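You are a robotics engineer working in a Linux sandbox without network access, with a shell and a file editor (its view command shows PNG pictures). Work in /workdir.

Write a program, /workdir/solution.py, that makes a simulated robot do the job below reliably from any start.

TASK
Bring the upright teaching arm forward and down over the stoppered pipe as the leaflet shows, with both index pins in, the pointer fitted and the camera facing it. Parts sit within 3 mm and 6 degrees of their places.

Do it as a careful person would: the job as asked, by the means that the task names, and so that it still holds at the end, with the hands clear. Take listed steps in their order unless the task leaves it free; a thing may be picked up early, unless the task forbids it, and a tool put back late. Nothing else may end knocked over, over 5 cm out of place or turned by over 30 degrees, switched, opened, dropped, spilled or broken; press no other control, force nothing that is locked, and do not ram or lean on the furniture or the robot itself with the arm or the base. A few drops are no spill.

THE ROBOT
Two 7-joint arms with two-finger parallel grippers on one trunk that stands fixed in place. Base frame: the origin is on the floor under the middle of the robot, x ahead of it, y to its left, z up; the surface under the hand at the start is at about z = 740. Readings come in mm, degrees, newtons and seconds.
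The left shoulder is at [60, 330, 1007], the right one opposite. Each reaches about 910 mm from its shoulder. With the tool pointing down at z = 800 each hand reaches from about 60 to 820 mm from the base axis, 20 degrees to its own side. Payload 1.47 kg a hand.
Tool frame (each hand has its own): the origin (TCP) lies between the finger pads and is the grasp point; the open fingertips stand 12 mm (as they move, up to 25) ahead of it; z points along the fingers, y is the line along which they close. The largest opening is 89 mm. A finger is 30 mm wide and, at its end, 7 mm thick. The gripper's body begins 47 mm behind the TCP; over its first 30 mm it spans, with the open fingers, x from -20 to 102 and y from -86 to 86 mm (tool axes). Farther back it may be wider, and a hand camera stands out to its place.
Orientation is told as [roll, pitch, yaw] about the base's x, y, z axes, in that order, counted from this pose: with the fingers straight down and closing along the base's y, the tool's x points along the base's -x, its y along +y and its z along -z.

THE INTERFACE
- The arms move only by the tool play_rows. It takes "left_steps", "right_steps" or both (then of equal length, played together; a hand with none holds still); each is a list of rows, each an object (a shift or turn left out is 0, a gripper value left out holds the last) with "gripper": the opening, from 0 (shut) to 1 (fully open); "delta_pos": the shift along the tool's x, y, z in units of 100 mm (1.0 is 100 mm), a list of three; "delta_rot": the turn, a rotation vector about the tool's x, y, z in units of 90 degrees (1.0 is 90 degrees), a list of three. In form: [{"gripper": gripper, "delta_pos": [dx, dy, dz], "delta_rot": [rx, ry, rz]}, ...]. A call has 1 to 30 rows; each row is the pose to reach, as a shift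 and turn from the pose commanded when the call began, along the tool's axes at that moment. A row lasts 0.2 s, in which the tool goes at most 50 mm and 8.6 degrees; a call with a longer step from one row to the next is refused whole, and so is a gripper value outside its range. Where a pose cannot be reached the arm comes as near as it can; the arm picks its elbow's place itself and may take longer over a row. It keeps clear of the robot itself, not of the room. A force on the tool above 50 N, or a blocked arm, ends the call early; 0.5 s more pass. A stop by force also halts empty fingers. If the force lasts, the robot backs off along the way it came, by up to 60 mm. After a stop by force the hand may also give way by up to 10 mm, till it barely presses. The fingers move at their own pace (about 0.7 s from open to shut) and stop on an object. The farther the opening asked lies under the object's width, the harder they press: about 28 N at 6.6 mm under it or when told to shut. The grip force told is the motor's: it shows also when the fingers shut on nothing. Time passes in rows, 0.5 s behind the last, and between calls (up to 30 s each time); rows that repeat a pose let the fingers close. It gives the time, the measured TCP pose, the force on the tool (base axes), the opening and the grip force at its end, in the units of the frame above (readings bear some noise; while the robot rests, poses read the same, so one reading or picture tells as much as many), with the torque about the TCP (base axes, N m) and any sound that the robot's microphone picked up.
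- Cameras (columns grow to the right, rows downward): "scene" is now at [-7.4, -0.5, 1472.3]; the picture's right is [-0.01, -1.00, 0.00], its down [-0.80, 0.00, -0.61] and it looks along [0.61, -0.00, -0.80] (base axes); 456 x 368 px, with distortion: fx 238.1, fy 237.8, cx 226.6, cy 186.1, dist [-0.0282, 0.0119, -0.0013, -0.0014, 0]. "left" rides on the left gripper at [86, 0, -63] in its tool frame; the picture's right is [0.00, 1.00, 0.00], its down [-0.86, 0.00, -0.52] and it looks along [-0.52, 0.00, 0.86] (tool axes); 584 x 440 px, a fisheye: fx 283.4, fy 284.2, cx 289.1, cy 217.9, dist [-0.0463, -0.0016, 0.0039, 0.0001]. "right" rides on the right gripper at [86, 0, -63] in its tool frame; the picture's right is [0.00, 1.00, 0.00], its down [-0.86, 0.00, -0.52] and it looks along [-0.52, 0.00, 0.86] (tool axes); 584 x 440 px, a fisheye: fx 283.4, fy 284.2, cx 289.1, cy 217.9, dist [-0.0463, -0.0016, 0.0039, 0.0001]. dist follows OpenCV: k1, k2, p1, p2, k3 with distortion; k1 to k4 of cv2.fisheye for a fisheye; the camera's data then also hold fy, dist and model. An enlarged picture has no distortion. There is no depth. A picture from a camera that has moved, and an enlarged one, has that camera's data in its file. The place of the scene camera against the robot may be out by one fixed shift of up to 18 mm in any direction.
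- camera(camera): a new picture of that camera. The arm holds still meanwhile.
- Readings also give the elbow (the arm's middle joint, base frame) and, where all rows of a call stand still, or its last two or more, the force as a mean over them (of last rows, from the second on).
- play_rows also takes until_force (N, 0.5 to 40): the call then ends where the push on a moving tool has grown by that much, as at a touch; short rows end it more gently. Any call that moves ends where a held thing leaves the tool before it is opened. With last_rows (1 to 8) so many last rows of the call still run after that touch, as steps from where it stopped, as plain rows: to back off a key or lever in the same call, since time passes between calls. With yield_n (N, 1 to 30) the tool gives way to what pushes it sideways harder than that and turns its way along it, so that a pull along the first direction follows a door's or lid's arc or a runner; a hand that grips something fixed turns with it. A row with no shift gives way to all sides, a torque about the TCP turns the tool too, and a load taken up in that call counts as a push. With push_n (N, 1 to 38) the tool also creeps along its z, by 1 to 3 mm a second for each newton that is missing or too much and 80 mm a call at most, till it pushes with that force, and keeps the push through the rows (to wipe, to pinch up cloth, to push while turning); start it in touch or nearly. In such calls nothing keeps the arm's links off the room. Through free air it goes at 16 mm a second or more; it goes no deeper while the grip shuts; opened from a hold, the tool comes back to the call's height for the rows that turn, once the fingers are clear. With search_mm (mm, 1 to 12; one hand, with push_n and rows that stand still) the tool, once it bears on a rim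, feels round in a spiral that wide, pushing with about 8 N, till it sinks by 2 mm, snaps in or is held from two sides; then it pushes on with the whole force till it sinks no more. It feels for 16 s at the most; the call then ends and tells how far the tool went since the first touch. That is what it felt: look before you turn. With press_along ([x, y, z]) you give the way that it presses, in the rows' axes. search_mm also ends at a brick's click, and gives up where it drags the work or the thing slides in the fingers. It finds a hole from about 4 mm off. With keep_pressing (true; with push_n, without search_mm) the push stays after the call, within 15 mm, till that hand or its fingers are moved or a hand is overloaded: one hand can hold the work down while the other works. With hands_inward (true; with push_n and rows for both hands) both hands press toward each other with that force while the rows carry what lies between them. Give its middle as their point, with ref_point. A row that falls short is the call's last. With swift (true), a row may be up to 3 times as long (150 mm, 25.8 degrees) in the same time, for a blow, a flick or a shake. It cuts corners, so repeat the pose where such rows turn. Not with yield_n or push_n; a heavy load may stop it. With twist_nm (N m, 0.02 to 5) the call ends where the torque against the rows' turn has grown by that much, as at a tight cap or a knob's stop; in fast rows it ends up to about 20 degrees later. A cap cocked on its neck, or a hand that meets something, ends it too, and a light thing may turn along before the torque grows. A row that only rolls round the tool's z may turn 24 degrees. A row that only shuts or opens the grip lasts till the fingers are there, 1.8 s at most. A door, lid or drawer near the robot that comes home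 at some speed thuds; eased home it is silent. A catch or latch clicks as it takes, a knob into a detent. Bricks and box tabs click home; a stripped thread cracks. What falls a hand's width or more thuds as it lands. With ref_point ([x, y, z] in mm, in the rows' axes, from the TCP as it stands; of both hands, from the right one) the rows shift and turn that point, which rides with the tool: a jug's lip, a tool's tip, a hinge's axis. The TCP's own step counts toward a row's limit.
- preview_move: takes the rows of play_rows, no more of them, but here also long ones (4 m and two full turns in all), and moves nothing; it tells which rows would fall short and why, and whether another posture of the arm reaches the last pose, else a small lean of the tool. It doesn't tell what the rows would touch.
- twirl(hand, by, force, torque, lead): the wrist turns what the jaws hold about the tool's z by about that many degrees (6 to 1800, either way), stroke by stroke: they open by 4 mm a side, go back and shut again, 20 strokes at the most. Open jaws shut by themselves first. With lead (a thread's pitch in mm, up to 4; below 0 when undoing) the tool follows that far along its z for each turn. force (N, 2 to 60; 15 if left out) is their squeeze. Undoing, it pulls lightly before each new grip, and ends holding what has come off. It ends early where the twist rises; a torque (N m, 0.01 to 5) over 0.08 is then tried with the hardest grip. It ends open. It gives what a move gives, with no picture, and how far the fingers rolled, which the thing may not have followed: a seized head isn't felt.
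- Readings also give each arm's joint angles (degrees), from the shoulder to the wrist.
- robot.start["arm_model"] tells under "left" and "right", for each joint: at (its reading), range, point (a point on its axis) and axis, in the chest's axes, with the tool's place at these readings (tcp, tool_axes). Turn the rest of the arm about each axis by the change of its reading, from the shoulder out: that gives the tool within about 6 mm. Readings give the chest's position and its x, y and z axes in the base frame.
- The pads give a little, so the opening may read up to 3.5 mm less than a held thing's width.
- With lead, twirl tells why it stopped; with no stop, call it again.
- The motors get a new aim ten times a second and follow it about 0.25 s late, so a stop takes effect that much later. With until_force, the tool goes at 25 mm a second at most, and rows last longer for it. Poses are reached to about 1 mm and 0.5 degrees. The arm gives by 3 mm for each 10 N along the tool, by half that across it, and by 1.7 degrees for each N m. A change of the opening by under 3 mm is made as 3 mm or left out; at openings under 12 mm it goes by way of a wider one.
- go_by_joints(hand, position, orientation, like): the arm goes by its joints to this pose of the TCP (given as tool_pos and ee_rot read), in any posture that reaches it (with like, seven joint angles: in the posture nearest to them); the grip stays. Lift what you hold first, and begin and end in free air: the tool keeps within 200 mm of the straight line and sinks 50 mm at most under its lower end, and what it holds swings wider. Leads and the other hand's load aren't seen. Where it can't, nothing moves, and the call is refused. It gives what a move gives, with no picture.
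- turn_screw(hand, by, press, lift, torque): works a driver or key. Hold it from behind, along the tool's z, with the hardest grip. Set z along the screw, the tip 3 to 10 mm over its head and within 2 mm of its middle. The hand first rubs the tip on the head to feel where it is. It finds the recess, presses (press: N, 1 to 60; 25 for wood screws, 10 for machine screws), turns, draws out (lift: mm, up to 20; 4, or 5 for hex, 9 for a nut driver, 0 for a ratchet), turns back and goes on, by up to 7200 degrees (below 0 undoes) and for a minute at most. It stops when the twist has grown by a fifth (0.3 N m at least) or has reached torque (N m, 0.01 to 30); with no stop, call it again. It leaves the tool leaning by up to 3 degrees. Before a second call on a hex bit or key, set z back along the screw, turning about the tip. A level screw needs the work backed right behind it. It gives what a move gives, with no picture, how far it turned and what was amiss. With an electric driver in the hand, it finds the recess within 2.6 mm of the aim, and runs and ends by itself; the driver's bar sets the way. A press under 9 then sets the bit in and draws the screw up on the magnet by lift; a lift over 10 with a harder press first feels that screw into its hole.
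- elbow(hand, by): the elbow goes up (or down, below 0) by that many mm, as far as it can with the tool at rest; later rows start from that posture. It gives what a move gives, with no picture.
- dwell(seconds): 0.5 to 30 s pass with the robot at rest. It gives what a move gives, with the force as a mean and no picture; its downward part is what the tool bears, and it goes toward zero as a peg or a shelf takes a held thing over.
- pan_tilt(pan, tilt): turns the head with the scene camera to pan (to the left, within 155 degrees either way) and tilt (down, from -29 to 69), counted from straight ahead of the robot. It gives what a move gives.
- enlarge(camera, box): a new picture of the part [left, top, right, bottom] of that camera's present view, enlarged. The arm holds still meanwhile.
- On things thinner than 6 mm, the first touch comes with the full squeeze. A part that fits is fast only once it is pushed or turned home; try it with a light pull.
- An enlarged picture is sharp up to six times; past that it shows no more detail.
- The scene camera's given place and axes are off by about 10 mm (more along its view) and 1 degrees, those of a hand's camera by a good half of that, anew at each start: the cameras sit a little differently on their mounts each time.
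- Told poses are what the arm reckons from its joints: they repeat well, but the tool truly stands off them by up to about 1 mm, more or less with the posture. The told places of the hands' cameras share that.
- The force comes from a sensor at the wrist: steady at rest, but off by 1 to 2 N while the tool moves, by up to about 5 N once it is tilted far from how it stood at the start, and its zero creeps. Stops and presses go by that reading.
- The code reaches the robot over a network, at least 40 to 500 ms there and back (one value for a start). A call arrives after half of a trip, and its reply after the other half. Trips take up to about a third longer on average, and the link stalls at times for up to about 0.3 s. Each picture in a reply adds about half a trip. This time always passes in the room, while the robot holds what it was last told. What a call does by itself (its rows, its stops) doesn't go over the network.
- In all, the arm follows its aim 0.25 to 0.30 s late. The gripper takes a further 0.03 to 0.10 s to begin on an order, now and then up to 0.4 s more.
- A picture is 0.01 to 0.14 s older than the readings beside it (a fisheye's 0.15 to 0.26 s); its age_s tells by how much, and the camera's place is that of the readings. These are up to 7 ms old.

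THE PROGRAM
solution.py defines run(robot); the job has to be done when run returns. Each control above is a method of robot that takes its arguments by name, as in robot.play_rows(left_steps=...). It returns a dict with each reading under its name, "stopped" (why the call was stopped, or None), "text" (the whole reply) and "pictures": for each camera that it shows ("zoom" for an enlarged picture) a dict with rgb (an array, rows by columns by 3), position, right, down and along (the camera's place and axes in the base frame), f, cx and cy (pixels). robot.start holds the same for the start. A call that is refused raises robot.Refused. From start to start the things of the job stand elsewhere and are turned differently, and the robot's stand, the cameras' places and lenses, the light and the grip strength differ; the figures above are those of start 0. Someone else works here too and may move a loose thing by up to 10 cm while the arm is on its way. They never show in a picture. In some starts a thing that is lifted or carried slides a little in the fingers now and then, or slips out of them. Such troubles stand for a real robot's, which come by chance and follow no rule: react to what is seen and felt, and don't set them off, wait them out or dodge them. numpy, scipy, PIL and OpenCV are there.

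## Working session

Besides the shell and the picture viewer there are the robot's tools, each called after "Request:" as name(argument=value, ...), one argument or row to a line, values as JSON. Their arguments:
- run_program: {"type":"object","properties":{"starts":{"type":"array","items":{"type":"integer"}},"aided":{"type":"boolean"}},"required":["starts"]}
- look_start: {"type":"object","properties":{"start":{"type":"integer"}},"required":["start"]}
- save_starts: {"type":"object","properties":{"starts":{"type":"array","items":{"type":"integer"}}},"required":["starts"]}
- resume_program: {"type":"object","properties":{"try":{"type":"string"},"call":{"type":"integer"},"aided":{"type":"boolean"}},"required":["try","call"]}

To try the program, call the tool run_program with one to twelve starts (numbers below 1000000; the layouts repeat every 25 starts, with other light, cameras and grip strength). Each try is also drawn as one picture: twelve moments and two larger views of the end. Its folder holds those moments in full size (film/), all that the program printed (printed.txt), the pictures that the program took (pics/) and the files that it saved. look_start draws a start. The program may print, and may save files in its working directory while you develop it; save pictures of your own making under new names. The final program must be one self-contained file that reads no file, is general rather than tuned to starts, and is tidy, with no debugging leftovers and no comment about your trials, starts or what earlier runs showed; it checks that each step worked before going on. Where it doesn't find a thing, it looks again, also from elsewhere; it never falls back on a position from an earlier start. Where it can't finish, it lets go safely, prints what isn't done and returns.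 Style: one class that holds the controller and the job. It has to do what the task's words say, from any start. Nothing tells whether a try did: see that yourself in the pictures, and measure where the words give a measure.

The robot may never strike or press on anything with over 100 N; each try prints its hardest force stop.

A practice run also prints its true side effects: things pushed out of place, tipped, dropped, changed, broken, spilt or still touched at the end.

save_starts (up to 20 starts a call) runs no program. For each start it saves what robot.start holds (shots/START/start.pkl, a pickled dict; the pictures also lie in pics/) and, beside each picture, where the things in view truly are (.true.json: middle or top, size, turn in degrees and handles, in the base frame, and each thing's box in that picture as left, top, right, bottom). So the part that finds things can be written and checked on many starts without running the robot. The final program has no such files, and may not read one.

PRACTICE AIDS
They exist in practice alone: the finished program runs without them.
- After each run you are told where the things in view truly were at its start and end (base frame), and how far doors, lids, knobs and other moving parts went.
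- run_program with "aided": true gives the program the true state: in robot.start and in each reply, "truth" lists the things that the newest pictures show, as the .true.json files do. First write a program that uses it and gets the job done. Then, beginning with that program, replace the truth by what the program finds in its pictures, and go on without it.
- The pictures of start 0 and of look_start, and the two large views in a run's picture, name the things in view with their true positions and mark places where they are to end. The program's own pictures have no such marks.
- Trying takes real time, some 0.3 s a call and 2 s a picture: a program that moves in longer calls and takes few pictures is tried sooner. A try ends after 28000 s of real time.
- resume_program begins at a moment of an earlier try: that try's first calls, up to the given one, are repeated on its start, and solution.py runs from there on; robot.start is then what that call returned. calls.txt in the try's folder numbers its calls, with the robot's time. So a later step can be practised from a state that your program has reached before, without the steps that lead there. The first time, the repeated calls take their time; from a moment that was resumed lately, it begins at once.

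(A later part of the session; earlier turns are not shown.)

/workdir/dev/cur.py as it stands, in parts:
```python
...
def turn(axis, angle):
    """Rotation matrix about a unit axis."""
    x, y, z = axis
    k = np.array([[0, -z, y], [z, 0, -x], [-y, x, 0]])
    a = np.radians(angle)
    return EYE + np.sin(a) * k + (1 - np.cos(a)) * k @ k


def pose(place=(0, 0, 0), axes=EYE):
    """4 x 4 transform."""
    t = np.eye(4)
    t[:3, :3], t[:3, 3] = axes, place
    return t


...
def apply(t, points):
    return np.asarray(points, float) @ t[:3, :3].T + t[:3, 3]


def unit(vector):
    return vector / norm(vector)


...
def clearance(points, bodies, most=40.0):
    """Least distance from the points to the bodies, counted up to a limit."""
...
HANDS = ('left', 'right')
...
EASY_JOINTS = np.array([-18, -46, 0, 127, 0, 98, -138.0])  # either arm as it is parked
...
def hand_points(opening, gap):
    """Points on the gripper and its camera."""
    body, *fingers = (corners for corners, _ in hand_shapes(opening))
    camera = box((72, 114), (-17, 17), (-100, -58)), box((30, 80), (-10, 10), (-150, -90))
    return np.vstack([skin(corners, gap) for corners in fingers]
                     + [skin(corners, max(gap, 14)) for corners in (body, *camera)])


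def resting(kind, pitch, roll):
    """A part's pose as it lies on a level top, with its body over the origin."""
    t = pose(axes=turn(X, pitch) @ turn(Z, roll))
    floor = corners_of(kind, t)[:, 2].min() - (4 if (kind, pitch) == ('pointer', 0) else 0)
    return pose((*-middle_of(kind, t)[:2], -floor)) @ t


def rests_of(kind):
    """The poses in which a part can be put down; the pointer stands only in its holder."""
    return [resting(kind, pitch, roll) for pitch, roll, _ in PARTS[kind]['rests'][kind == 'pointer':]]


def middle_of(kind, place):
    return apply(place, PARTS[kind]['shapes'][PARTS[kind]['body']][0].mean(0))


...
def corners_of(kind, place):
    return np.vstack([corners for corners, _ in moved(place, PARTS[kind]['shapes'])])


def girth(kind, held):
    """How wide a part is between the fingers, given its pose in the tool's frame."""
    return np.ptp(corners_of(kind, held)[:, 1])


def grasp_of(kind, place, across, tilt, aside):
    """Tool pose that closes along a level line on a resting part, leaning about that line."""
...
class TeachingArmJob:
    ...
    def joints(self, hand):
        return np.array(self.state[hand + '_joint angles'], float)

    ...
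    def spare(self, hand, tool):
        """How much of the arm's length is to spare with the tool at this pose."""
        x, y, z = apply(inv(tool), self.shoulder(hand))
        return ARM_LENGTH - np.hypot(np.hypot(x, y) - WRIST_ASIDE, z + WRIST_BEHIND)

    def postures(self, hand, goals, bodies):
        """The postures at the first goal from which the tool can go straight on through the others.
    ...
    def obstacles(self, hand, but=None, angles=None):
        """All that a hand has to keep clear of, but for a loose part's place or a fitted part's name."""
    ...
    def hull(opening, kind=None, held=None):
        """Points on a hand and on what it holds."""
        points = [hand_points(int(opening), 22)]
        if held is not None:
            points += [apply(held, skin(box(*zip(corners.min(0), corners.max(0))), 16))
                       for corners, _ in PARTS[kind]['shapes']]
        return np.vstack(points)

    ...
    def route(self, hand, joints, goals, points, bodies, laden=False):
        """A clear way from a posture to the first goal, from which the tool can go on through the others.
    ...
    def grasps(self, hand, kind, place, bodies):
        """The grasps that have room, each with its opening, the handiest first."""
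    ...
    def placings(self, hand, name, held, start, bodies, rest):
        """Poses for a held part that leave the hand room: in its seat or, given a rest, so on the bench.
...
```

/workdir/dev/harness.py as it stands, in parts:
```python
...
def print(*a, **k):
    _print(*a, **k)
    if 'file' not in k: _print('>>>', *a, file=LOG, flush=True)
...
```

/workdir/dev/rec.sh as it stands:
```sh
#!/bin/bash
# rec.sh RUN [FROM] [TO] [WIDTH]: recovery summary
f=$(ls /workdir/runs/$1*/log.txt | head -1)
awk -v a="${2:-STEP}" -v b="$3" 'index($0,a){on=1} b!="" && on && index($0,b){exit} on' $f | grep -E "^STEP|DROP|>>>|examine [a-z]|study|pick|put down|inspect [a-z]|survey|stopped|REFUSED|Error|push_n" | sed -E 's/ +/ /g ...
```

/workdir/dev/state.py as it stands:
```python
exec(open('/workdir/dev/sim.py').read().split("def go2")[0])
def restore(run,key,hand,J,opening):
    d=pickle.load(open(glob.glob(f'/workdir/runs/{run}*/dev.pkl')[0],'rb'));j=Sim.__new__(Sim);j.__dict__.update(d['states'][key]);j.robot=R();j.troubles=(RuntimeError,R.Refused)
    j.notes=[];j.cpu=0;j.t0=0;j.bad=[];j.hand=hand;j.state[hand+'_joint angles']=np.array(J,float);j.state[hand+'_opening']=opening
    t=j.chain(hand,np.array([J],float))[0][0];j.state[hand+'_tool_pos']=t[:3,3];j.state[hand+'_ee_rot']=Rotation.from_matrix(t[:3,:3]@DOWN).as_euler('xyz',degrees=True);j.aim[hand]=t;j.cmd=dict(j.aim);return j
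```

```bash
cd /workdir; cp solution.py dev/fallback_032.py; cat dev/sim.py; ls runs | tail -12; for s in 33 51 79; do echo == $s; dev/rec.sh 031_start$s | grep -E "STEP|DROP|>>>|pick|study" | cut -c1-170 | head -60; done
```

```text
# kinematic dry run of the whole job with perception stubbed
import sys,pickle,glob,json,time,traceback
exec(open('/workdir/dev/cur.py').read())
np.set_printoptions(precision=0,suppress=True,linewidth=200)
import warnings; warnings.filterwarnings('ignore', message='Gimbal')
def truth(n):
    T={}
    for f in glob.glob(f'/workdir/shots/{n}/**/*.true.json',recursive=True):
        j=json.load(open(f));j=j if isinstance(j,list) else j.get('things',j)
        for t in j:T[(t['name'],tuple(t['centre']))]=t
    L=[];holder=[]
    for t in T.values():
        k=t['name'].split()[-1];c=np.array(t['centre'],float)
        if k=='arm':Y=c[1]
        if k not in PARTS:continue
        pitch=90 if t['tilt']>45 else 0
        yaw={'pin':t['yaw'],'camera':t['yaw']+90*(pitch>0)}.get(k,0)
        r=pose(axes=turn(Z,yaw))@resting(k,pitch,0)
        mid=apply(r,(0,0,max(c[:,2].max() for c,_ in PARTS[k]['shapes'])/2))
        place=pose((c[0]-mid[0],c[1]-mid[1],740))@r;L.append((.8,k,place))
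        if k=='pointer':holder=moved(pose((c[0],c[1],740),turn(Z,t['yaw'])),HOLDER)
    return Y,L,holder
class R:
    class Refused(Exception):pass
class Sim(TeachingArmJob):
    verbose=False
    def setup(s,Y,L,holder,leaf):s.T=(Y,L,holder,leaf);s.notes=[];s.n=0;s.cpu=0;s.t0=time.process_time();s.bad=[];s.cmd=dict(s.aim)
    def step(s,h,goal):
        (q,),(ok,)=s.solve(h,s.joints(h)[None],goal,4)
        if not ok:s.bad.append(('ik',h,goal[:3,3]))
        lo,hi=np.transpose(s.state['arm_model'][h]['range'])
        if ((q<lo)|(q>hi)).any() or q[3]<28:s.bad.append(('limit',h,q.round()))
        s.state[h+'_joint angles']=q;s.state[h+'_tool_pos']=goal[:3,3];s.state[h+'_ee_rot']=Rotation.from_matrix(goal[:3,:3]@DOWN).as_euler('xyz',degrees=True);s.cmd[h]=goal
    def call(s,control,**a):
        s.n+=1;h=s.hand;s.cpu=max(s.cpu,time.process_time()-s.t0)
        if control=='play_rows':
            c=s.cmd[h]
            for r in a[h+'_steps']:
                if 'delta_pos' in r:
                    g=c@nudge(np.r_[np.array(r['delta_pos'])*100,np.array(r['delta_rot'])*90]);d=apart(s.cmd[h],g)
                    if d[0]>50 or d[1]>8.6:s.bad.append(('long row',d))
                    s.step(h,g)
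                if 'gripper' in r:s.state[h+'_opening']=r['gripper']*WIDEST
        if control=='go_by_joints':
            if s.held is not None:s.top=max(getattr(s,'top',0),corners_of(s.kind,pose(a['position'],Rotation.from_euler('xyz',a['orientation'],degrees=True).as_matrix()@DOWN)@s.held)[:,2].min()-740)
            g=pose(a['position'],Rotation.from_euler('xyz',a['orientation'],degrees=True).as_matrix()@DOWN);like=np.array(a['like'])
            s.state[h+'_joint angles']=like.astype(float);s.step(h,g)
        if s.verbose and control not in ('pan_tilt','dwell'):print('  ',control[:2],h[0],len(a.get(h+'_steps',[])),s.state[h+'_tool_pos'],s.state[h+'_ee_rot'],s.joints(h))
        s.t0=time.process_time();return dict(stopped=None)
    def find_kit(s):
        s.kit=pose((623,s.T[0],740));s.leaflet_place=s.T[3];s.leaflet=moved(s.kit@s.leaflet_place,LEAFLET)
    def look_from(s,*v):
        r=super().look_from(*v)
        if not r:s.notes.append('nolook %s %d'%(s.hand[0],v[1]))
        return r
    def snap(s):return dict(camera=s.hand,tool=s.tool(s.hand))
    def zoom(s,*a):return []
    def spot_kit(s,p):return s.kit
    def find_leaflet(s,*a):pass
    def reconcile(s,*a):return 1
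    def survey(s,*p):
        if not s.holder:s.loose=list(s.T[1]);s.holder=s.T[2]
    def examine(s,kind,place,*a):return place,1
    def study(s,kind,place):s.notes.append('study');return place
    def close_on(s,w):s.state[s.hand+'_opening']=w;return True
    def sight(s,name=None):return name and seat_of(name,s.kit,s.angles)
    def inspect(s,name):return seat_of(name,s.kit,s.angles)
    def measure(s):pass
    def plan_pick(s,name,place):
        r=super().plan_pick(name,place);s.notes.append('%s:%s%d%s%s'%(name[:4],r[0][0],r[1][1],'a'*bool(r[1][2]),'t'*bool(r[2]-girth(SEATS[name][0],inv(grasp_of(SEATS[name][0],place,*r[1]))@place)<10)+'e'*bool(abs(r[1][0]@place[:3,2])>.7)) if r else name+':none');return r
    def carry(s,rests):
        s.top=0;t0=s.n;r=super().carry(rests)
        if r:s.notes.append('^%d'%s.top)
        return r
    def put_down(s):
        super().put_down();s.notes.append('down')
    def feed(s,name,short=0):
        if short:s.notes.append('short%g'%short)
        super().feed(name,short)
    def persist(s,step,*a):
        if s.verbose:print('STEP',step.__name__,a)
        return step(*a)
def scatter(Y,L,holder,rng):
    # move each loose part by up to 10 cm, keeping it clear of the others and of the kit
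    out=[]
    for sc,k,p in L:
        for _ in range(100):
            a=rng.uniform(0,360);d=turn(Z,a)@X*rng.uniform(0,100);m=middle_of(k,p)*(1,1,0)
            t=pose(m+d,turn(Z,rng.uniform(-40,40)))@pose(-m);q=t@p
            hs=moved(t,holder) if k=='pointer' else []
            pts=np.vstack([skin(box(*zip(c.min(0),c.max(0))),8) for c,_ in moved(q,PARTS[k]['shapes'])+hs])
            others=[x for _,kk,pp in out+L[len(out)+1:] for x in moved(pp,PARTS[kk]['shapes'])]+(holder if k!='pointer' else [])
            if clearance(pts,solids(others+kit_shapes(pose((623,Y,740)),np.zeros(3))))>15 and pts[:,0].min()>330 and (pts[:,0].max()<710 or pts[:,1].min()>Y+90):break
        else:q=p;hs=holder
        if k=='pointer':holder=hs
        out.append((sc,k,q))
    return out,holder
def go(n,seed=0,verbose=False):
    r=R();r.start=pickle.load(open(f'/workdir/shots/{n}/start.pkl','rb'));j=Sim(r);j.verbose=verbose
    Y,L,holder=truth(n);rng=np.random.default_rng(seed*100+n)
    if seed:L,holder=scatter(Y,L,holder,rng)
    if verbose:print([(k,middle_of(k,p)) for _,k,p in L])
    j.setup(Y,L,holder,pose((rng.uniform(100,160),rng.uniform(-215,-90),0),turn(Z,rng.uniform(-7,7))));t0=time.time()
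    import io,contextlib;o=io.StringIO()
    with contextlib.redirect_stdout(sys.stdout if verbose else o):j.work()
    return '%d/%d %.0fs cpu%.0f n%d %s | %s %s'%(n,seed,time.time()-t0,j.cpu,j.n,' '.join(j.notes),o.getvalue().replace('The teaching arm is set up.','OK').strip()[:100],j.bad[:2] or '')
def go2(a):return go(*a)
if __name__=='__main__':
    if sys.argv[1]=='v':print(go(int(sys.argv[2]),int(sys.argv[3]),True))
    else:
        from multiprocessing import Pool
        with Pool(2) as P:
            for l in P.imap(go2,[(n,int(s)) for s in sys.argv[1:] for n in range(12)]):print(l,flush=True)
030_start75
030_start86
031_start100
031_start27
031_start33
031_start51
031_start55
031_start79
032_start125
032_start126
032_start127
032_start128
== 33
STEP prepare call 0
STEP install pipe call 59
 pick pipe 'left' [1 0 0] 0 0 54 2.9s
 DROP pipe from [584.9 -12.1 795.8] pace 18
>>> Trying again: the pipe slipped out of the fingers.
 pick pipe 'left' [0.9 0.5 0 ] 0 0 53.824700651784745 2.5s
 study pipe [658.8 -11.2 770.1]
 pick pipe 'left' [0.2 1  0 ] 0 0 42.840433084673165 6.8s
 pick pipe 'left' [-0.3 -1  0 ] -20 0 53.83437328101719 2.3s
 pick pipe 'left' [-0.5 -0.9 0 ] 0 0 53.83395188219495 0.9s
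STEP install stopper call 155
 pick stopper 'left' [0.3 -1  0 ] 0 0 53.95614511214637 3.0s
 DROP stopper from [535.4 -15.4 816.1] pace 27
>>> Trying again: the stopper slipped out of the fingers.
 pick stopper None 8.4s
 study stopper [585.7 -63.1 764.6]
 pick stopper None 2.9s
>>> Trying again: the stopper lies out of reach.
 pick stopper None 7.9s
 study stopper [585.1 -64.1 764.6]
 pick stopper None 2.9s
>>> Trying again: the stopper lies out of reach.
 pick stopper None 8.4s
 study stopper [584.6 -64.2 764.6]
 pick stopper None 3.3s
>>> Trying again: the stopper lies out of reach.
 pick stopper None 9.4s
 study stopper [584.6 -64.4 764.6]
 pick stopper None 3.7s
>>> Trying again: the stopper lies out of reach.
 pick stopper None 10.0s
 studied = self.studykind place
 File "solution.py" line 1807 in study
== 51
STEP prepare call 0
STEP install pipe call 59
 pick pipe 'left' [1 0 0] 0 0 54 3.4s
 DROP pipe from [461 108.1 790.8] pace 16
>>> Trying again: the pipe slipped out of the fingers.
 pick pipe 'left' [-1  0.3 0 ] 0 0 53.956145112146366 1.0s
 pick pipe 'left' [-0.9 -0.4 0 ] -20 0 53.99999994428751 2.2s
 pick pipe 'left' [-0.7 0.7 0 ] 7 0 53.6257456566285 2.9s
STEP install stopper call 123
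 pick stopper 'left' [-0.5 0.9 0 ] 0 0 53.824700651784745 2.5s
>>> The fingers missed the stopper.
 study stopper [662.3 286.1 752.9]
 pick stopper 'left' [0.5 -0.9 0 ] 0 0 53.824700651784745 31.4s
 DROP stopper from [720.7 246.7 877.9] pace 17
>>> Trying again: the stopper slipped out of the fingers.
 pick stopper None 4.3s
 study stopper [747.1 175.4 753 ]
 pick stopper 'left' [-0.9 -0.5 0 ] 60 -12 42 1.2s
 pick stopper None 1.7s
 study stopper [748.6 171.1 744.9]
 pick stopper 'left' [-0.9 -0.5 0 ] 55 -12 41.824700651784745 5.3s
 pick stopper None 1.8s
 study stopper [748.8 171.3 744.9]
 pick stopper None 5.4s
 study stopper [743.4 176.6 753 ]
 pick stopper 'left' [-0.9 -0.5 0 ] 55 -12 41.824700651784745 7.2s
 pick stopper None 1.9s
 studied = self.studykind place
 File "solution.py" line 1807 in study
== 79
STEP prepare call 0
STEP install pipe call 59
 pick pipe 'left' [1 0 0] 0 0 54 2.8s
 DROP pipe from [474.8 123.8 811.4] pace 26
>>> Trying again: the pipe slipped out of the fingers.
 pick pipe 'left' [-1  0.3 0 ] 0 0 53.956145112146366 1.3s
 pick pipe 'left' [-1  0.1 0 ] 60 0 53.999994549700745 4.6s
 pick pipe 'right' [-1  0.1 0 ] -40 8 37.999998949709024 4.8s
STEP install stopper call 132
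 pick stopper 'left' [-0.9 0.5 0 ] 0 0 53.824700651784745 2.2s
 DROP stopper from [615.7 -6.2 811.2] pace 37
>>> Trying again: the stopper slipped out of the fingers.
 pick stopper 'left' [0 1 0] 0 0 54 1.6s
STEP swing 0 call 174
STEP swing 1 call 195
STEP swing 2 call 211
STEP true_up call 229
STEP install shoulder pin call 235
 pick shoulder pin 'left' [-0.3 1  0 ] 0 0 30 0.9s
 DROP shoulder pin from [568 144.4 835.2] pace 24
>>> Trying again: the pin slipped out of the fingers.
 pick shoulder pin 'left' [0.3 1  0 ] 0 0 41 0.5s
STEP install elbow pin call 271
 pick elbow pin 'left' [-0.9 -0.5 0 ] 0 0 41 0.7s
 DROP elbow pin from [489.8 171.9 850.8] pace 29
>>> Trying again: the pin slipped out of the fingers.
 pick elbow pin 'left' [-0.3 1  0 ] 0 0 41 0.6s
STEP true_up call 327
STEP install pointer call 338
 pick pointer 'right' [0 1 0] 0 0 40 1.3s
 DROP pointer from [625.4 -22.2 907 ] pace 24
>>> Trying again: the pointer slipped out of the fingers.
 pick pointer None 0.8s
 study pointer [631.4 -196.1 750.1]
 pick pointer None 0.3s
>>> Trying again: the pointer lies out of reach.
 pick pointer None 0.4s
 study pointer [631.3 -194.5 750.1]
 pick pointer None 0.4s
>>> Trying again: the pointer lies out of reach.
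 pick pointer None 0.7s
 study pointer [631 -194.7 750.1]
 pick pointer None 0.3s
>>> Trying again: the pointer lies out of reach.
 pick pointer None 0.4s
 study pointer [631.3 -194.9 750.1]
 pick pointer None 0.3s
>>> Trying again: the pointer lies out of reach.
 pick pointer None 0.4s
 study pointer [631 -194.8 750.1]
 pick pointer None 0.3s
>>> STEP FAILED 'pointer' the pointer lies out of reach
STEP true_up call 455
STEP install camera call 479
 pick camera 'right' [0 1 0] -20 0 70 0.6s
 pick camera 'right' [-0.1 1  0 ] 0 0 70.01665980076405 1.1s
 DROP camera from [374.4 -19.2 866.4] pace 36
>>> Trying again: the camera slipped out of the fingers.
 pick camera 'right' [-0.5 -0.9 0 ] -40 4 54.000000000000014 2.9s
 pick camera 'right' [-0.5 -0.9 0 ] -20 0 70.00000000000001 1.3s
```

```bash
cd /workdir; cat dev/show.py; for s in 33 51; do dev/rec.sh 031_start$s "STEP install stopper" | grep -E "examine|survey" | cut -c1-260 | head -9; done;  dev/rec.sh 031_start79 "STEP install pointer" "" 300| grep -E "examine|survey" | head -6
```

```text
# usage: show.py run fitindex... (fN) or picture numbers (pN); writes m.png
import sys,pickle,glob
exec(open('/workdir/dev/cur.py').read())
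np.set_printoptions(precision=2,suppress=True,linewidth=200)
def load(run):
    d=pickle.load(open(glob.glob(f'/workdir/runs/{run}*/dev.pkl')[0],'rb'))
    for p in d['pics'].values():p['soft']=cv2.GaussianBlur(p['rgb'].astype(np.float32),(0,0),.6)
    return d
def tile(f,ims,cols):
    h=max(i.shape[0] for i in ims);w=max(i.shape[1] for i in ims);M=np.zeros((-(-len(ims)//cols)*h,min(cols,len(ims))*w,3),np.uint8)
    for k,i in enumerate(ims):M[k//cols*h:k//cols*h+i.shape[0],k%cols*w:k%cols*w+i.shape[1]]=i
    cv2.imwrite(f,M[...,::-1])
def overlay(p,shapes,label='',sc=1):
    im=cv2.resize(p['rgb'],None,fx=sc,fy=sc,interpolation=cv2.INTER_AREA if sc<1 else cv2.INTER_CUBIC)
    if shapes:
        m=outline(p,p['eye'],shapes,[solid(c) for c,_ in shapes])
        if len(m['size']):
            e,f=find_edges(p,m,shapes,.8);ok=f&(norm(e-m['pixel'],axis=1)*m['size']<np.maximum(.5,.8*m['size']))
            for u,g in zip(m['pixel'],ok):cv2.circle(im,tuple(((u+.5)*sc-.5).round().astype(int).tolist()),1,(0,255,0) if g else(255,0,255),-1)
    im=np.ascontiguousarray(im if p['camera']=='scene' else im[::-1,::-1]);cv2.putText(im,label,(3,13),0,.5,(255,255,0));return im
def job_for(d,kit=None,angles=None,fitted=()):
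    j=TeachingArmJob.__new__(TeachingArmJob);j.kit=d['kit'] if kit is None else kit;j.angles=np.zeros(3) if angles is None else angles;j.fitted=fitted if isinstance(fitted,dict) else {n:pose() for n in fitted};j.leaflet=[];j.holder=[];j.loose=[]
    for s in d['states'].values():j.leaflet=s['leaflet'] or j.leaflet
    return j
def fit_shapes(d,F,out=None):
    kit,angles,places,_=out or F['out'];j=job_for(d,fitted=F['fitted'])
    return [s for t,pl in zip(F['things'],places) for s in moved(pl,PARTS[t[0]]['shapes'])]+[(c,col if any(F['kit_spread']) else None) for c,col in kit_shapes(kit,angles)]+j.fitted_shapes(kit,angles,F['but'])
if __name__=='__main__':
    ims=[];sc=.75;cols=4
    for a in sys.argv[1:]:
        if a[0]=='s':sc=float(a[1:])
        elif a[0]=='c':cols=int(a[1:])
        elif a[0]=='f':
            F=d['fits'][int(a[1:])]
            ims+=[overlay(d['pics'][n],fit_shapes(d,F),f'{run} {a} {F["who"]} p{n}',sc) for n in F['pics']]
        elif a[0]=='k':ims.append(overlay(d['pics'][int(a[1:])],kit_shapes(d['kit'],np.zeros(3))+[(c,'plain') for c,_ in job_for(d).leaflet],a,sc))
        elif a[0]=='p':ims.append(overlay(d['pics'][int(a[1:])],[],f'{run} {a}',sc))
        else:run=a;d=load(a)
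    tile('/workdir/m.png',ims,cols)
 examine stopper share 0.94 pics [160] [544 260.3 748.5] tilt 0 [0 0] TRUE [[544 260 748] -153 0]
 survey [174] poi0.80[607 -120 838]/0 pin0.75[486 128 748]/90 pin0.75[486 -5 748]/90 cam0.56[507 -209 751]/90 sto0.72[586 -63 765]/0 TRUE [[590 -64 760] 115 180]
 survey [181 185 192] poi0.80[607 -120 838]/0 pin0.75[486 128 748]/90 pin0.75[486 -5 748]/90 sto0.72[587 -61 765]/0 cam0.60[503 -210 751]/90 TRUE [[590 -64 760] 115 180]
 examine stopper share 0.82 pics [182 186 193] [589.6 -64.3 760.3] tilt 180 [0 0] TRUE [[590 -64 760] 115 180]
 survey [197] poi0.80[607 -120 838]/0 pin0.75[486 128 748]/90 pin0.75[486 -5 748]/90 cam0.60[503 -210 751]/90 sto0.69[585 -64 765]/0 cam0.36[648 -89 753]/90 TRUE [[590 -64 760] 115 180]
 survey [204 208 215] poi0.80[607 -120 838]/0 pin0.75[486 128 748]/90 pin0.75[486 -5 748]/90 cam0.60[503 -210 751]/90 cam0.36[648 -89 753]/90 sto0.72[587 -61 765]/0 TRUE [[590 -64 760] 115 180]
 examine stopper share 0.84 pics [205 209 216] [589.4 -64.2 760.5] tilt 180 [0 0] TRUE [[590 -64 760] 115 180]
 survey [220] poi0.80[607 -120 838]/0 pin0.75[486 128 748]/90 pin0.75[486 -5 748]/90 cam0.60[503 -210 751]/90 cam0.36[648 -89 753]/90 sto0.69[585 -64 765]/0 TRUE [[590 -64 760] 115 180]
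 survey [227 231 238] poi0.80[607 -120 838]/0 pin0.75[486 128 748]/90 pin0.75[486 -5 748]/90 cam0.60[503 -210 751]/90 cam0.36[648 -89 753]/90 sto0.72[587 -61 765]/0 TRUE [[590 -64 760] 115 180]
 examine stopper share 0.94 pics [130] [662.3 286.1 748.9] tilt 0 [0 0] TRUE [[663 286 748] 131 0]
 survey [141 147 152] pin0.85[448 -7 749]/90 poi0.81[439 -132 838]/0 pin0.75[465 65 749]/90 cam0.58[585 -148 751]/90 sto0.81[712 249 753]/0 TRUE [[623 -5 770] -49 180]
 examine stopper share 0.00 pics [142 148 153] [662.3 286.1 748.9] tilt 0 [0 0] TRUE [[712 249 748] 133 0]
 examine stopper share 0.94 pics [156] [711.9 249.1 748.9] tilt 0 [0 0] TRUE [[712 249 748] 133 0]
 survey [167] pin0.85[448 -7 749]/90 poi0.81[439 -132 838]/0 pin0.75[465 65 749]/90 cam0.58[585 -148 751]/90 sto0.69[747 175 753]/0 TRUE [[749 171 748] -48 180]
 survey [] pin0.85[448 -7 749]/90 poi0.81[439 -132 838]/0 pin0.75[465 65 749]/90 cam0.58[585 -148 751]/90 TRUE [[749 171 748] -48 180]
 examine stopper share 0.00 pics [] [747.1 175.4 749 ] tilt 0 [0 0] TRUE [[749 171 748] -48 180]
 survey [174] pin0.85[448 -7 749]/90 poi0.81[439 -132 838]/0 pin0.75[465 65 749]/90 cam0.58[585 -148 751]/90 TRUE [[749 171 748] -48 180]
 survey [177] pin0.85[448 -7 749]/90 poi0.81[439 -132 838]/0 pin0.75[465 65 749]/90 cam0.58[585 -148 751]/90 sto0.44[740 178 756]/90 TRUE [[749 171 748] -48 180]
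 examine pointer share 0.82 pics [341] [530.2 -139.6 796.7] tilt 1 [0 0] TRUE [[530 -140 797] -115 1]
 survey [353] cam0.61[704 -206 751]/90 poi0.50[631 -196 750]/86 TRUE [[645 -156 747] -22 86]
 survey [360 365 370] poi0.73[631 -195 750]/86 cam0.70[706 -210 751]/90 TRUE [[645 -156 747] -22 86]
 examine pointer share 0.65 pics [361 366 371] [644.4 -155.9 747.6] tilt 86 [-0.3 -0.9] TRUE [[645 -156 747] -22 86]
 survey [374] cam0.70[706 -210 751]/90 poi0.64[631 -194 750]/86 TRUE [[645 -156 747] -22 86]
 survey [381 386 391] cam0.70[706 -210 751]/90 poi0.70[631 -195 750]/86 TRUE [[645 -156 747] -22 86]
```

```bash
cd /workdir; export OMP_NUM_THREADS=1; python3 dev/show.py s.8 c3 031_start33 p181 p185 031_start51 p167 p177 031_start79 p360 p365
```

```text
(no output)
```

View /workdir/m.png

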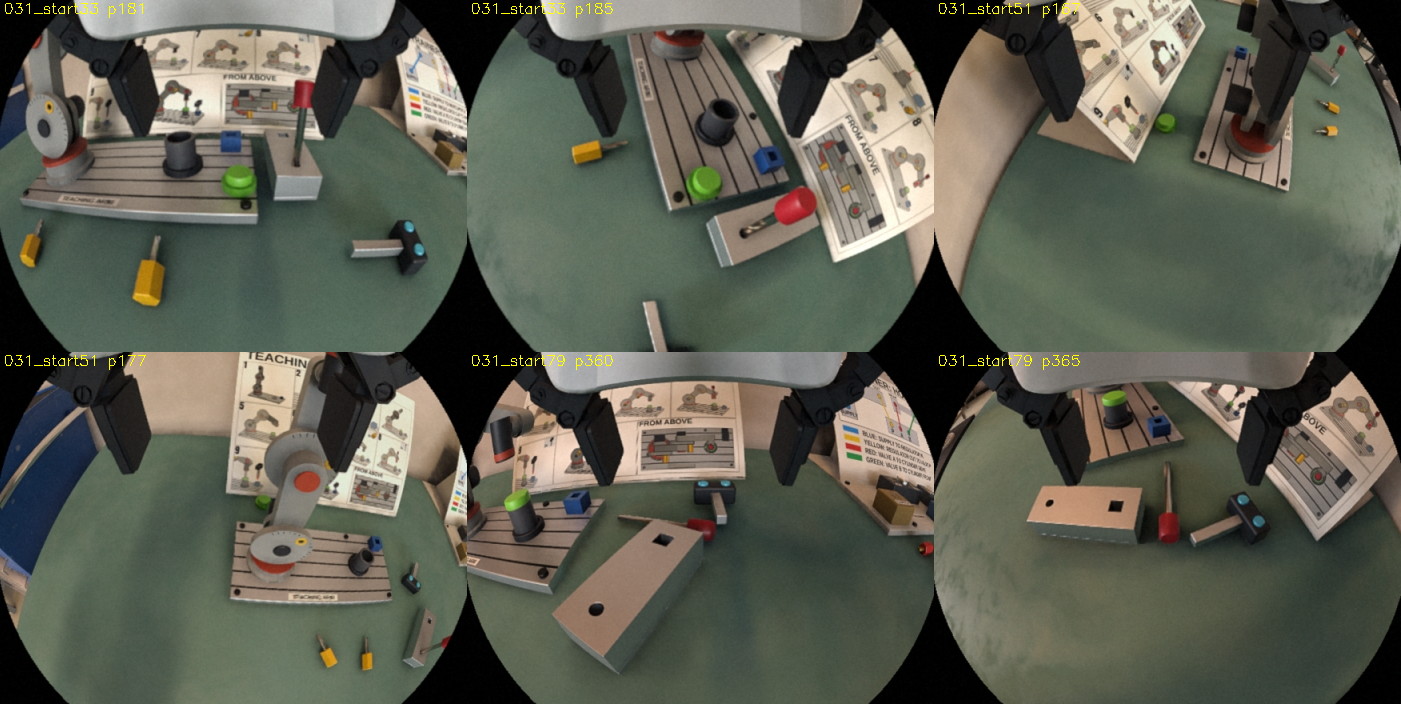

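```bash
cd /workdir; export OMP_NUM_THREADS=1; cat > /tmp/e.py <<'X'
exec(open('/workdir/dev/state.py').read())
j=restore('031_start33',155,'left',EASY_JOINTS,88.8);j.state['right_joint angles']=EASY_JOINTS
place=pose((589.6,-64.3,752))@resting('stopper',180,0)
j.loose=[o for o in j.loose if o[1]!='stopper']+[(1,'stopper',place)]
print([(k,middle_of(k,p)) for _,k,p in j.loose], j.fitted.keys())
for h in HANDS:
    b=j.obstacles(h,place);G=j.grasps(h,'stopper',place,b);print(h,len(G))
    ar=j.obstacles(h)
    for g,o in G[:60]:
        tool=grasp_of('stopper',place,*g);held=inv(tool)@place;lifted=pose(Z*55)@tool
        goals=[tool@pose((0,0,-65)),tool,lifted]
        P=j.postures(h,goals,ar)
        print(g[0].round(1).tolist(),g[1:],round(o),len(P),[len(j.placings(h,'stopper',held,lifted,b,r)) for r in [None]+rests_of('stopper')] if P else '', bool(P and j.route(h,j.joints(h),goals,j.hull(88),ar)))
X
python3 /tmp/e.py
```

```text
[('pointer', array([ 607., -120.,  838.])), ('pin', array([486., 128., 748.])), ('pin', array([486.,  -5., 748.])), ('camera', array([ 507., -209.,  751.])), ('stopper', array([590., -64., 756.]))] dict_keys(['pipe'])
left 0
right 0
```

```bash
cd /workdir; export OMP_NUM_THREADS=1; cat > /tmp/e.py <<'X'
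exec(open('/workdir/dev/state.py').read())
j=restore('031_start33',155,'left',EASY_JOINTS,88.8);j.state['right_joint angles']=EASY_JOINTS
place=pose((589.6,-64.3,752))@resting('stopper',180,0)
j.loose=[o for o in j.loose if o[1]!='stopper']+[(1,'stopper',place)]
h='right';b=j.obstacles(h,place)
np.set_printoptions(precision=1)
print(j.kit[:3,3])
for yaw in range(0,360,30):
  for tilt in (0,20,-20):
    across=turn(Z,yaw)@Y;tool=grasp_of('stopper',place,across,tilt,0);held=inv(tool)@place
    op=girth('stopper',held)+6;P=hand_points(int(op),6);pads=P[P[:,2]>5];rest=P[P[:,2]<=5]
    r=[(round(min(clearance(apply(tool,pads),[x],16),99),1),round(clearance(apply(tool,rest),[x],16),1),((x[1]+x[2])/2).round().tolist()) for x in b]
    print(yaw,tilt,round(j.spare(h,pose(Z*55)@tool)),middle_of('stopper',held),corners_of('stopper',held)[:,2].min().round(),[x for x in r if x[0]<=1 or x[1]<=4])
X
python3 /tmp/e.py
```

```text
[623.1 159.9 740. ]
0 0 120 [ 0. -0. 22.] 9.0 [(0, np.float64(7.4), [600.0, -86.0, 754.0]), (16, 0, [607.0, -120.0, 785.0]), (16, 0, [607.0, -120.0, 838.0])]
0 20 41 [-10.6  -0.   23.4] 8.0 [(0, np.float64(6.1), [600.0, -86.0, 754.0]), (16, 0, [607.0, -120.0, 785.0]), (16, 0, [607.0, -120.0, 838.0])]
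0 -20 193 [10.6 -0.  23.4] 8.0 [(0, np.float64(6.1), [600.0, -86.0, 754.0]), (16, np.float64(0.7), [607.0, -120.0, 838.0])]
30 0 120 [ 0. -0. 22.] 9.0 [(0, np.float64(7.3), [600.0, -86.0, 754.0]), (16, 0, [607.0, -120.0, 785.0]), (16, 0, [607.0, -120.0, 838.0])]
30 20 32 [-10.6  -0.   23.4] 8.0 [(0, np.float64(6.0), [600.0, -86.0, 754.0]), (16, np.float64(3.0), [607.0, -120.0, 785.0]), (16, 0, [607.0, -120.0, 838.0])]
30 -20 202 [10.6  0.  23.4] 8.0 [(0, np.float64(6.0), [600.0, -86.0, 754.0]), (16, 0, [607.0, -120.0, 785.0]), (16, 0, [607.0, -120.0, 838.0])]
60 0 120 [ 0. -0. 22.] 9.0 [(0, 16, [563.0, -70.0, 754.0]), (0, np.float64(7.3), [600.0, -86.0, 754.0]), (16, np.float64(2.9), [607.0, -120.0, 785.0]), (16, 0, [607.0, -120.0, 838.0])]
60 20 45 [-10.6  -0.   23.4] 8.0 [(0, np.float64(6.0), [600.0, -86.0, 754.0])]
60 -20 187 [10.6  0.  23.4] 8.0 [(0, np.float64(6.0), [600.0, -86.0, 754.0]), (16, np.float64(1.1), [607.0, -120.0, 785.0]), (16, 0, [607.0, -120.0, 838.0])]
90 0 120 [ 0.  0. 22.] 9.0 [(0, 16, [563.0, -70.0, 754.0]), (0, np.float64(7.4), [600.0, -86.0, 754.0])]
90 20 78 [-10.6   0.   23.4] 8.0 [(np.float64(0.2), 16, [563.0, -70.0, 754.0]), (0, np.float64(6.1), [600.0, -86.0, 754.0])]
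90 -20 154 [10.6  0.  23.4] 8.0 [(0, 16, [563.0, -70.0, 754.0]), (0, np.float64(6.1), [600.0, -86.0, 754.0]), (16, np.float64(3.8), [607.0, -120.0, 785.0]), (16, 0, [607.0, -120.0, 838.0])]
120 0 120 [ 0.  0. 22.] 9.0 [(0, 16, [563.0, -70.0, 754.0]), (0, np.float64(7.3), [600.0, -86.0, 754.0])]
120 20 120 [-10.6   0.   23.4] 8.0 [(0, 16, [563.0, -70.0, 754.0]), (0, np.float64(6.0), [600.0, -86.0, 754.0])]
120 -20 110 [10.6 -0.  23.4] 8.0 [(0, np.float64(6.0), [600.0, -86.0, 754.0]), (16, np.float64(4.0), [607.0, -120.0, 785.0]), (16, 0, [607.0, -120.0, 838.0])]
150 0 120 [ 0. -0. 22.] 9.0 [(0, 16, [563.0, -70.0, 754.0]), (0, np.float64(7.3), [600.0, -86.0, 754.0]), (16, np.float64(0.6), [607.0, -120.0, 838.0])]
150 20 163 [-10.6  -0.   23.4] 8.0 [(0, np.float64(6.0), [600.0, -86.0, 754.0])]
150 -20 69 [10.6  0.  23.4] 8.0 [(0, np.float64(6.0), [600.0, -86.0, 754.0]), (16, 0, [607.0, -120.0, 785.0]), (16, 0, [607.0, -120.0, 838.0])]
180 0 120 [-0.  0. 22.] 9.0 [(0, np.float64(7.4), [600.0, -86.0, 754.0]), (16, 0, [607.0, -120.0, 785.0]), (16, 0, [607.0, -120.0, 838.0])]
180 20 193 [-10.6   0.   23.4] 8.0 [(0, np.float64(6.1), [600.0, -86.0, 754.0]), (16, 0, [607.0, -120.0, 838.0])]
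180 -20 41 [10.6  0.  23.4] 8.0 [(0, np.float64(6.1), [600.0, -86.0, 754.0]), (16, 0, [607.0, -120.0, 785.0]), (16, 0, [607.0, -120.0, 838.0])]
210 0 120 [-0.  0. 22.] 9.0 [(0, np.float64(7.3), [600.0, -86.0, 754.0]), (16, 0, [607.0, -120.0, 785.0]), (16, 0, [607.0, -120.0, 838.0])]
210 20 202 [-10.6   0.   23.4] 8.0 [(0, np.float64(6.0), [600.0, -86.0, 754.0]), (16, 0, [607.0, -120.0, 785.0]), (16, 0, [607.0, -120.0, 838.0])]
210 -20 32 [10.6  0.  23.4] 8.0 [(0, np.float64(6.0), [600.0, -86.0, 754.0]), (16, np.float64(3.0), [607.0, -120.0, 785.0]), (16, 0, [607.0, -120.0, 838.0])]
240 0 120 [ 0.  0. 22.] 9.0 [(0, 16, [563.0, -70.0, 754.0]), (0, np.float64(7.3), [600.0, -86.0, 754.0])]
240 20 187 [-10.6   0.   23.4] 8.0 [(0, np.float64(6.0), [600.0, -86.0, 754.0]), (16, np.float64(1.4), [607.0, -120.0, 785.0]), (16, 0, [607.0, -120.0, 838.0])]
240 -20 45 [10.6 -0.  23.4] 8.0 [(0, np.float64(6.0), [600.0, -86.0, 754.0])]
270 0 120 [-0. -0. 22.] 9.0 [(0, 16, [563.0, -70.0, 754.0]), (0, np.float64(7.4), [600.0, -86.0, 754.0])]
270 20 154 [-10.6  -0.   23.4] 8.0 [(0, 16, [563.0, -70.0, 754.0]), (0, np.float64(6.1), [600.0, -86.0, 754.0])]
270 -20 78 [10.6 -0.  23.4] 8.0 [(np.float64(0.2), 16, [563.0, -70.0, 754.0]), (0, np.float64(6.1), [600.0, -86.0, 754.0])]
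300 0 120 [-0.  0. 22.] 9.0 [(0, 16, [563.0, -70.0, 754.0]), (0, np.float64(7.3), [600.0, -86.0, 754.0])]
300 20 110 [-10.6   0.   23.4] 8.0 [(0, np.float64(6.0), [600.0, -86.0, 754.0])]
300 -20 120 [10.6 -0.  23.4] 8.0 [(0, 16, [563.0, -70.0, 754.0]), (0, np.float64(6.0), [600.0, -86.0, 754.0])]
330 0 120 [-0. -0. 22.] 9.0 [(0, 16, [563.0, -70.0, 754.0]), (0, np.float64(7.3), [600.0, -86.0, 754.0])]
330 20 69 [-10.6  -0.   23.4] 8.0 [(0, np.float64(6.0), [600.0, -86.0, 754.0]), (16, np.float64(1.4), [607.0, -120.0, 785.0]), (16, 0, [607.0, -120.0, 838.0])]
330 -20 163 [10.6 -0.  23.4] 8.0 [(0, np.float64(6.0), [600.0, -86.0, 754.0])]
```

```bash
cd /workdir; export OMP_NUM_THREADS=1; cat > /tmp/e.py <<'X'
exec(open('/workdir/dev/state.py').read())
j=restore('031_start79',338,'right',EASY_JOINTS,88.8);j.state['left_joint angles']=EASY_JOINTS
np.set_printoptions(precision=1)
print(j.kit[:3,3],j.holder[0][0][::2,:2].tolist(),[(k,middle_of(k,p)) for _,k,p in j.loose])
place=pose(axes=turn(Z,-22))@resting('pointer',86,0);place=pose((631,-195,740))@place;print(place[:3,2],place[:3,3])
j.loose=[o for o in j.loose if o[1]!='pointer']+[(1,'pointer',place)]
h='right';b=j.obstacles(h,place)
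across=unit(np.cross(Z,place[:3,2]))
for sg in (1,-1):
  for tilt in (0,20,-20,40,-40):
   for aside in (0,12,-12):
    tool=grasp_of('pointer',place,across*sg,tilt,aside);held=inv(tool)@place
    op=girth('pointer',held)+6;P=hand_points(int(op),6);pads=P[P[:,2]>5];rest=P[P[:,2]<=5]
    r=[(round(float(clearance(apply(tool,pads),[x],16)),1),round(float(clearance(apply(tool,rest),[x],16)),1),((x[1]+x[2])/2).round().tolist()) for x in b]
    print(sg,tilt,aside,round(j.spare(h,pose(Z*55)@tool)),middle_of('pointer',held),corners_of('pointer',held)[:,2].min().round(),[x for x in r if x[0]<=1 or x[1]<=4])
X
python3 /tmp/e.py; grep -o "tool holder[^;]*" runs/031_start79/*.txt | head -3; ls runs/031_start79
```

```text
[623.  160.3 740.2] [[520.9553782150497, -109.87570819492078], [619.822723307958, -158.09653434171932], [501.66704775633025, -149.4226462320841], [600.5343928492385, -197.64347237888268]] [('camera', array([ 704.1, -206.5,  751.2])), ('pointer', array([ 530.2, -138.9,  838.2]))]
[-0.4 -0.9  0.1] [ 666.1 -108.1  743.3]
1 0 0 127 [-0.  -0.  17.1] 7.0 [(0.0, 0.0, [561.0, -154.0, 754.0]), (0.0, 6.8, [669.0, -206.0, 751.0])]
1 0 12 120 [-12.   -0.   17.1] 7.0 [(0.0, 0.0, [561.0, -154.0, 754.0]), (0.0, 6.8, [669.0, -206.0, 751.0])]
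1 0 -12 134 [12.   0.  17.1] 7.0 [(0.4, 0.4, [561.0, -154.0, 754.0]), (0.0, 6.8, [669.0, -206.0, 751.0])]
1 20 0 175 [-3.1  0.  20.9] 9.0 [(0.1, 0.7, [561.0, -154.0, 754.0]), (0.0, 5.5, [669.0, -206.0, 751.0])]
1 20 12 169 [-15.1   0.   17. ] 5.0 [(0.0, 0.1, [561.0, -154.0, 754.0]), (0.0, 5.9, [669.0, -206.0, 751.0])]
1 20 -12 181 [ 8.9  0.  25.2] 13.0 [(0.9, 1.5, [561.0, -154.0, 754.0]), (0.0, 9.6, [669.0, -206.0, 751.0])]
1 -20 0 70 [ 3.1  0.  20.9] -7.0 [(0.1, 0.0, [561.0, -154.0, 754.0]), (0.0, 8.4, [669.0, -206.0, 751.0])]
1 -20 12 61 [-8.9  0.  25.2] -2.0 [(0.0, 0.0, [561.0, -154.0, 754.0]), (0.0, 11.5, [669.0, -206.0, 751.0])]
1 -20 -12 78 [15.1  0.  17. ] -10.0 [(0.9, 0.8, [561.0, -154.0, 754.0]), (0.0, 5.9, [669.0, -206.0, 751.0])]
1 40 0 206 [-8.5  0.  20. ] 7.0 [(0.0, 1.0, [561.0, -154.0, 754.0]), (0.0, 4.7, [669.0, -206.0, 751.0])]
1 40 12 202 [-20.5   0.   17. ] 4.0 [(0.0, 0.8, [561.0, -154.0, 754.0])]
1 40 -12 212 [ 3.5  0.  30.1] 17.0 [(1.1, 2.6, [561.0, -154.0, 754.0]), (0.0, 11.2, [669.0, -206.0, 751.0])]
1 -40 0 12 [ 8.5  0.  20. ] -36.0 [(16.0, 0.0, [623.0, 70.0, 746.0]), (16.0, 0.0, [668.0, -55.0, 761.0]), (0.2, 0.0, [561.0, -154.0, 754.0]), (0.0, 7.6, [669.0, -206.0, 751.0])]
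1 -40 12 1 [-3.5  0.  30.1] -26.0 [(16.0, 0.0, [623.0, 70.0, 746.0]), (16.0, 0.0, [668.0, -55.0, 761.0]), (0.0, 0.0, [561.0, -154.0, 754.0])]
1 -40 -12 20 [20.5  0.  17. ] -39.0 [(16.0, 0.0, [623.0, 70.0, 746.0]), (16.0, 0.0, [668.0, -55.0, 761.0]), (1.0, 0.8, [561.0, -154.0, 754.0]), (0.0, 7.2, [669.0, -206.0, 751.0])]
-1 0 0 127 [ 0.   0.  17.1] 7.0 [(0.0, 0.0, [561.0, -154.0, 754.0]), (0.0, 6.8, [669.0, -206.0, 751.0])]
-1 0 12 134 [-12.   -0.   17.1] 7.0 [(0.4, 0.4, [561.0, -154.0, 754.0]), (0.0, 6.8, [669.0, -206.0, 751.0])]
-1 0 -12 120 [12.   0.  17.1] 7.0 [(0.0, 0.0, [561.0, -154.0, 754.0]), (0.0, 6.8, [669.0, -206.0, 751.0])]
-1 20 0 70 [-3.1 -0.  20.9] -7.0 [(0.1, 0.0, [561.0, -154.0, 754.0]), (0.0, 8.4, [669.0, -206.0, 751.0])]
-1 20 12 78 [-15.1  -0.   17. ] -10.0 [(0.9, 0.8, [561.0, -154.0, 754.0]), (0.0, 5.9, [669.0, -206.0, 751.0])]
-1 20 -12 61 [ 8.9 -0.  25.2] -2.0 [(0.0, 0.0, [561.0, -154.0, 754.0]), (0.0, 11.5, [669.0, -206.0, 751.0])]
-1 -20 0 175 [ 3.1 -0.  20.9] 9.0 [(0.1, 0.7, [561.0, -154.0, 754.0]), (0.0, 5.5, [669.0, -206.0, 751.0])]
-1 -20 12 181 [-8.9 -0.  25.2] 13.0 [(0.9, 1.5, [561.0, -154.0, 754.0]), (0.0, 9.6, [669.0, -206.0, 751.0])]
-1 -20 -12 169 [15.1 -0.  17. ] 5.0 [(0.0, 0.1, [561.0, -154.0, 754.0]), (0.0, 5.9, [669.0, -206.0, 751.0])]
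-1 40 0 12 [-8.5 -0.  20. ] -36.0 [(0.2, 0.0, [561.0, -154.0, 754.0]), (0.0, 7.6, [669.0, -206.0, 751.0])]
-1 40 12 20 [-20.5  -0.   17. ] -39.0 [(1.0, 0.8, [561.0, -154.0, 754.0]), (0.0, 7.2, [669.0, -206.0, 751.0])]
-1 40 -12 1 [ 3.5 -0.  30.1] -26.0 [(0.0, 0.0, [561.0, -154.0, 754.0])]
-1 -40 0 206 [ 8.5 -0.  20. ] 7.0 [(0.0, 1.0, [561.0, -154.0, 754.0]), (0.0, 4.7, [669.0, -206.0, 751.0])]
-1 -40 12 212 [-3.5 -0.  30.1] 17.0 [(1.1, 2.6, [561.0, -154.0, 754.0]), (0.0, 11.2, [669.0, -206.0, 751.0])]
-1 -40 -12 202 [20.5 -0.  17. ] 4.0 [(0.0, 0.8, [561.0, -154.0, 754.0])]
calls.txt
dev.pkl
film
film.png
log.txt
pics
printed.txt
solution.py
```

```bash
cd /workdir; for f in runs/*/log.txt; do if grep -q "slipped out" $f && ! grep -q "DROP" $f; then echo "== $f"; grep -B5 "slipped out" $f | grep -E "^  #|slipped" | sed -E 's/ +/ /g; s/ J \[[^]]*\]//; s/F \[[^]]*\]//' | cut -c1-150 | tail -6; grep -A60 "slipped out" $f | grep -E "examine" | head -1 | cut -c1-200; fi; done 2>/dev/null | head -120
```

```text
== runs/016_start1/log.txt
 #171 t384 pl l 2 [559.4 74.5 913.3] [-39. -11. 10.]  op 18.7 
 #172 t386 pl l 4 [566. 75. 912.9] [-39. -11. 10.]  op 18.7 
 #173 t388 pl l 16 {'until_force': 4} [580.6 75.1 912.9] [-39. -11. 10.]  op 0.0 stopped in row 11 (left hand): the held thing left the tool; the comm
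>>> Trying again: the pin slipped out of the fingers.
== runs/017_start1/log.txt
 #263 t527 pl l 3 [377.4 2.6 810.6] [ 0. -30. -19.]  op 40.5 
 #264 t530 pl l 13 {'until_force': 6} [398.5 -4.3 771.5] [ 0. -30. -19.]  op 40.5 
 #265 t531 pl l 1 [398.5 -4.4 771.5] [ 0. -30. -19.]  op 23.1 
 #266 t532 pl l 1 [398.6 -4.7 772.6] [ 0. -30. -19.]  op 14.7 
 #267 t533 pl l 8 [398.1 -3.7 788.5] [ 0. -30. -19.]  op 0.0 stopped in row 3 (left hand): the held thing left the tool; the commanded pose is now the
>>> Giving up: the pin slipped out of the fingers. Not done: elbow pin, pointer, camera.
  fit4 examine [194] ['pin', array([ 2.4, -0.1,  0. , -0. , -0. , -1.6])] share [84.5  0. ]
== runs/026_start8/log.txt
 #84 t134 pl l 1 [543.6 259.6 773.6] [ -0. -0. -75.]  op 31.4 
 #85 t136 pl l 8 [543.6 260.2 828.9] [ -0. -0. -75.]  op 31.4 
 #86 t138 go l 0 [423.9 276.6 890.7] [ -0. -0. -75.]  op 31.4 dJ2 
 #87 t140 go l 0 [432.6 -6.8 890.6] [ -0. -0. -75.]  op 31.4 dJ2 
 #88 t141 go l 0 [523.6 -12.3 895.7] [ -0. 0. -74.]  op 0.0 dJ26 stopped (left hand): the held thing left the tool; the commanded pose is now the meas
>>> Trying again: the stopper slipped out of the fingers.
  examine stopper (array([ 480.6, -179.3,  749. ]), array([-0.,  0.,  1.]), array([ 0.,  1., -0.])) TRUE [([481.0, -179.0, 748.0], 25.0, 0)]
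== runs/027_start36/log.txt
 #65 t103 pl l 1 [424.6 278.2 779.2] [ -0. -15. -90.]  op 35.9 
 #66 t104 pl l 1 [424.7 278.2 779.3] [ -0. -15. -90.]  op 31.9 
 #67 t107 pl l 8 [425.4 278.6 834.5] [ -0. -15. -90.]  op 31.9 
 #68 t108 go l 0 [424.9 278.1 890.3] [ -0. -15. -90.]  op 31.9 dJ1 
 #69 t110 go l 0 [477.6 213.5 890.2] [ 0. 2. 162.]  op 0.0 dJ28 stopped (left hand): the held thing left the tool; the commanded pose is now the measu
>>> Trying again: the pipe slipped out of the fingers.
== runs/027_start7/log.txt
 #85 t122 pl l 1 [476.2 -27.7 773.5] [ 0. 7. -75.]  op 36.9 
 #86 t123 pl l 1 [476.2 -27.7 773.6] [ 0. 7. -75.]  op 32.0 
 #87 t125 pl l 8 [476.2 -27.8 829. ] [ 0. 7. -75.]  op 32.0 
 #88 t127 go l 0 [549. -64.8 914.1] [ -0. 6. -105.]  op 32.0 dJ1 
 #89 t128 go l 0 [575.4 -75.2 969.8] [ 1. 6. -123.]  op 0.0 dJ13 stopped (left hand): the held thing left the tool; the commanded pose is now the meas
>>> Trying again: the stopper slipped out of the fingers.
  fit7 examine [93] ['stopper', array([ 1.7, -0. , -0. ,  0. ,  0. , -0. ])] share [34.9  0.   0.   0.   0. ]
```

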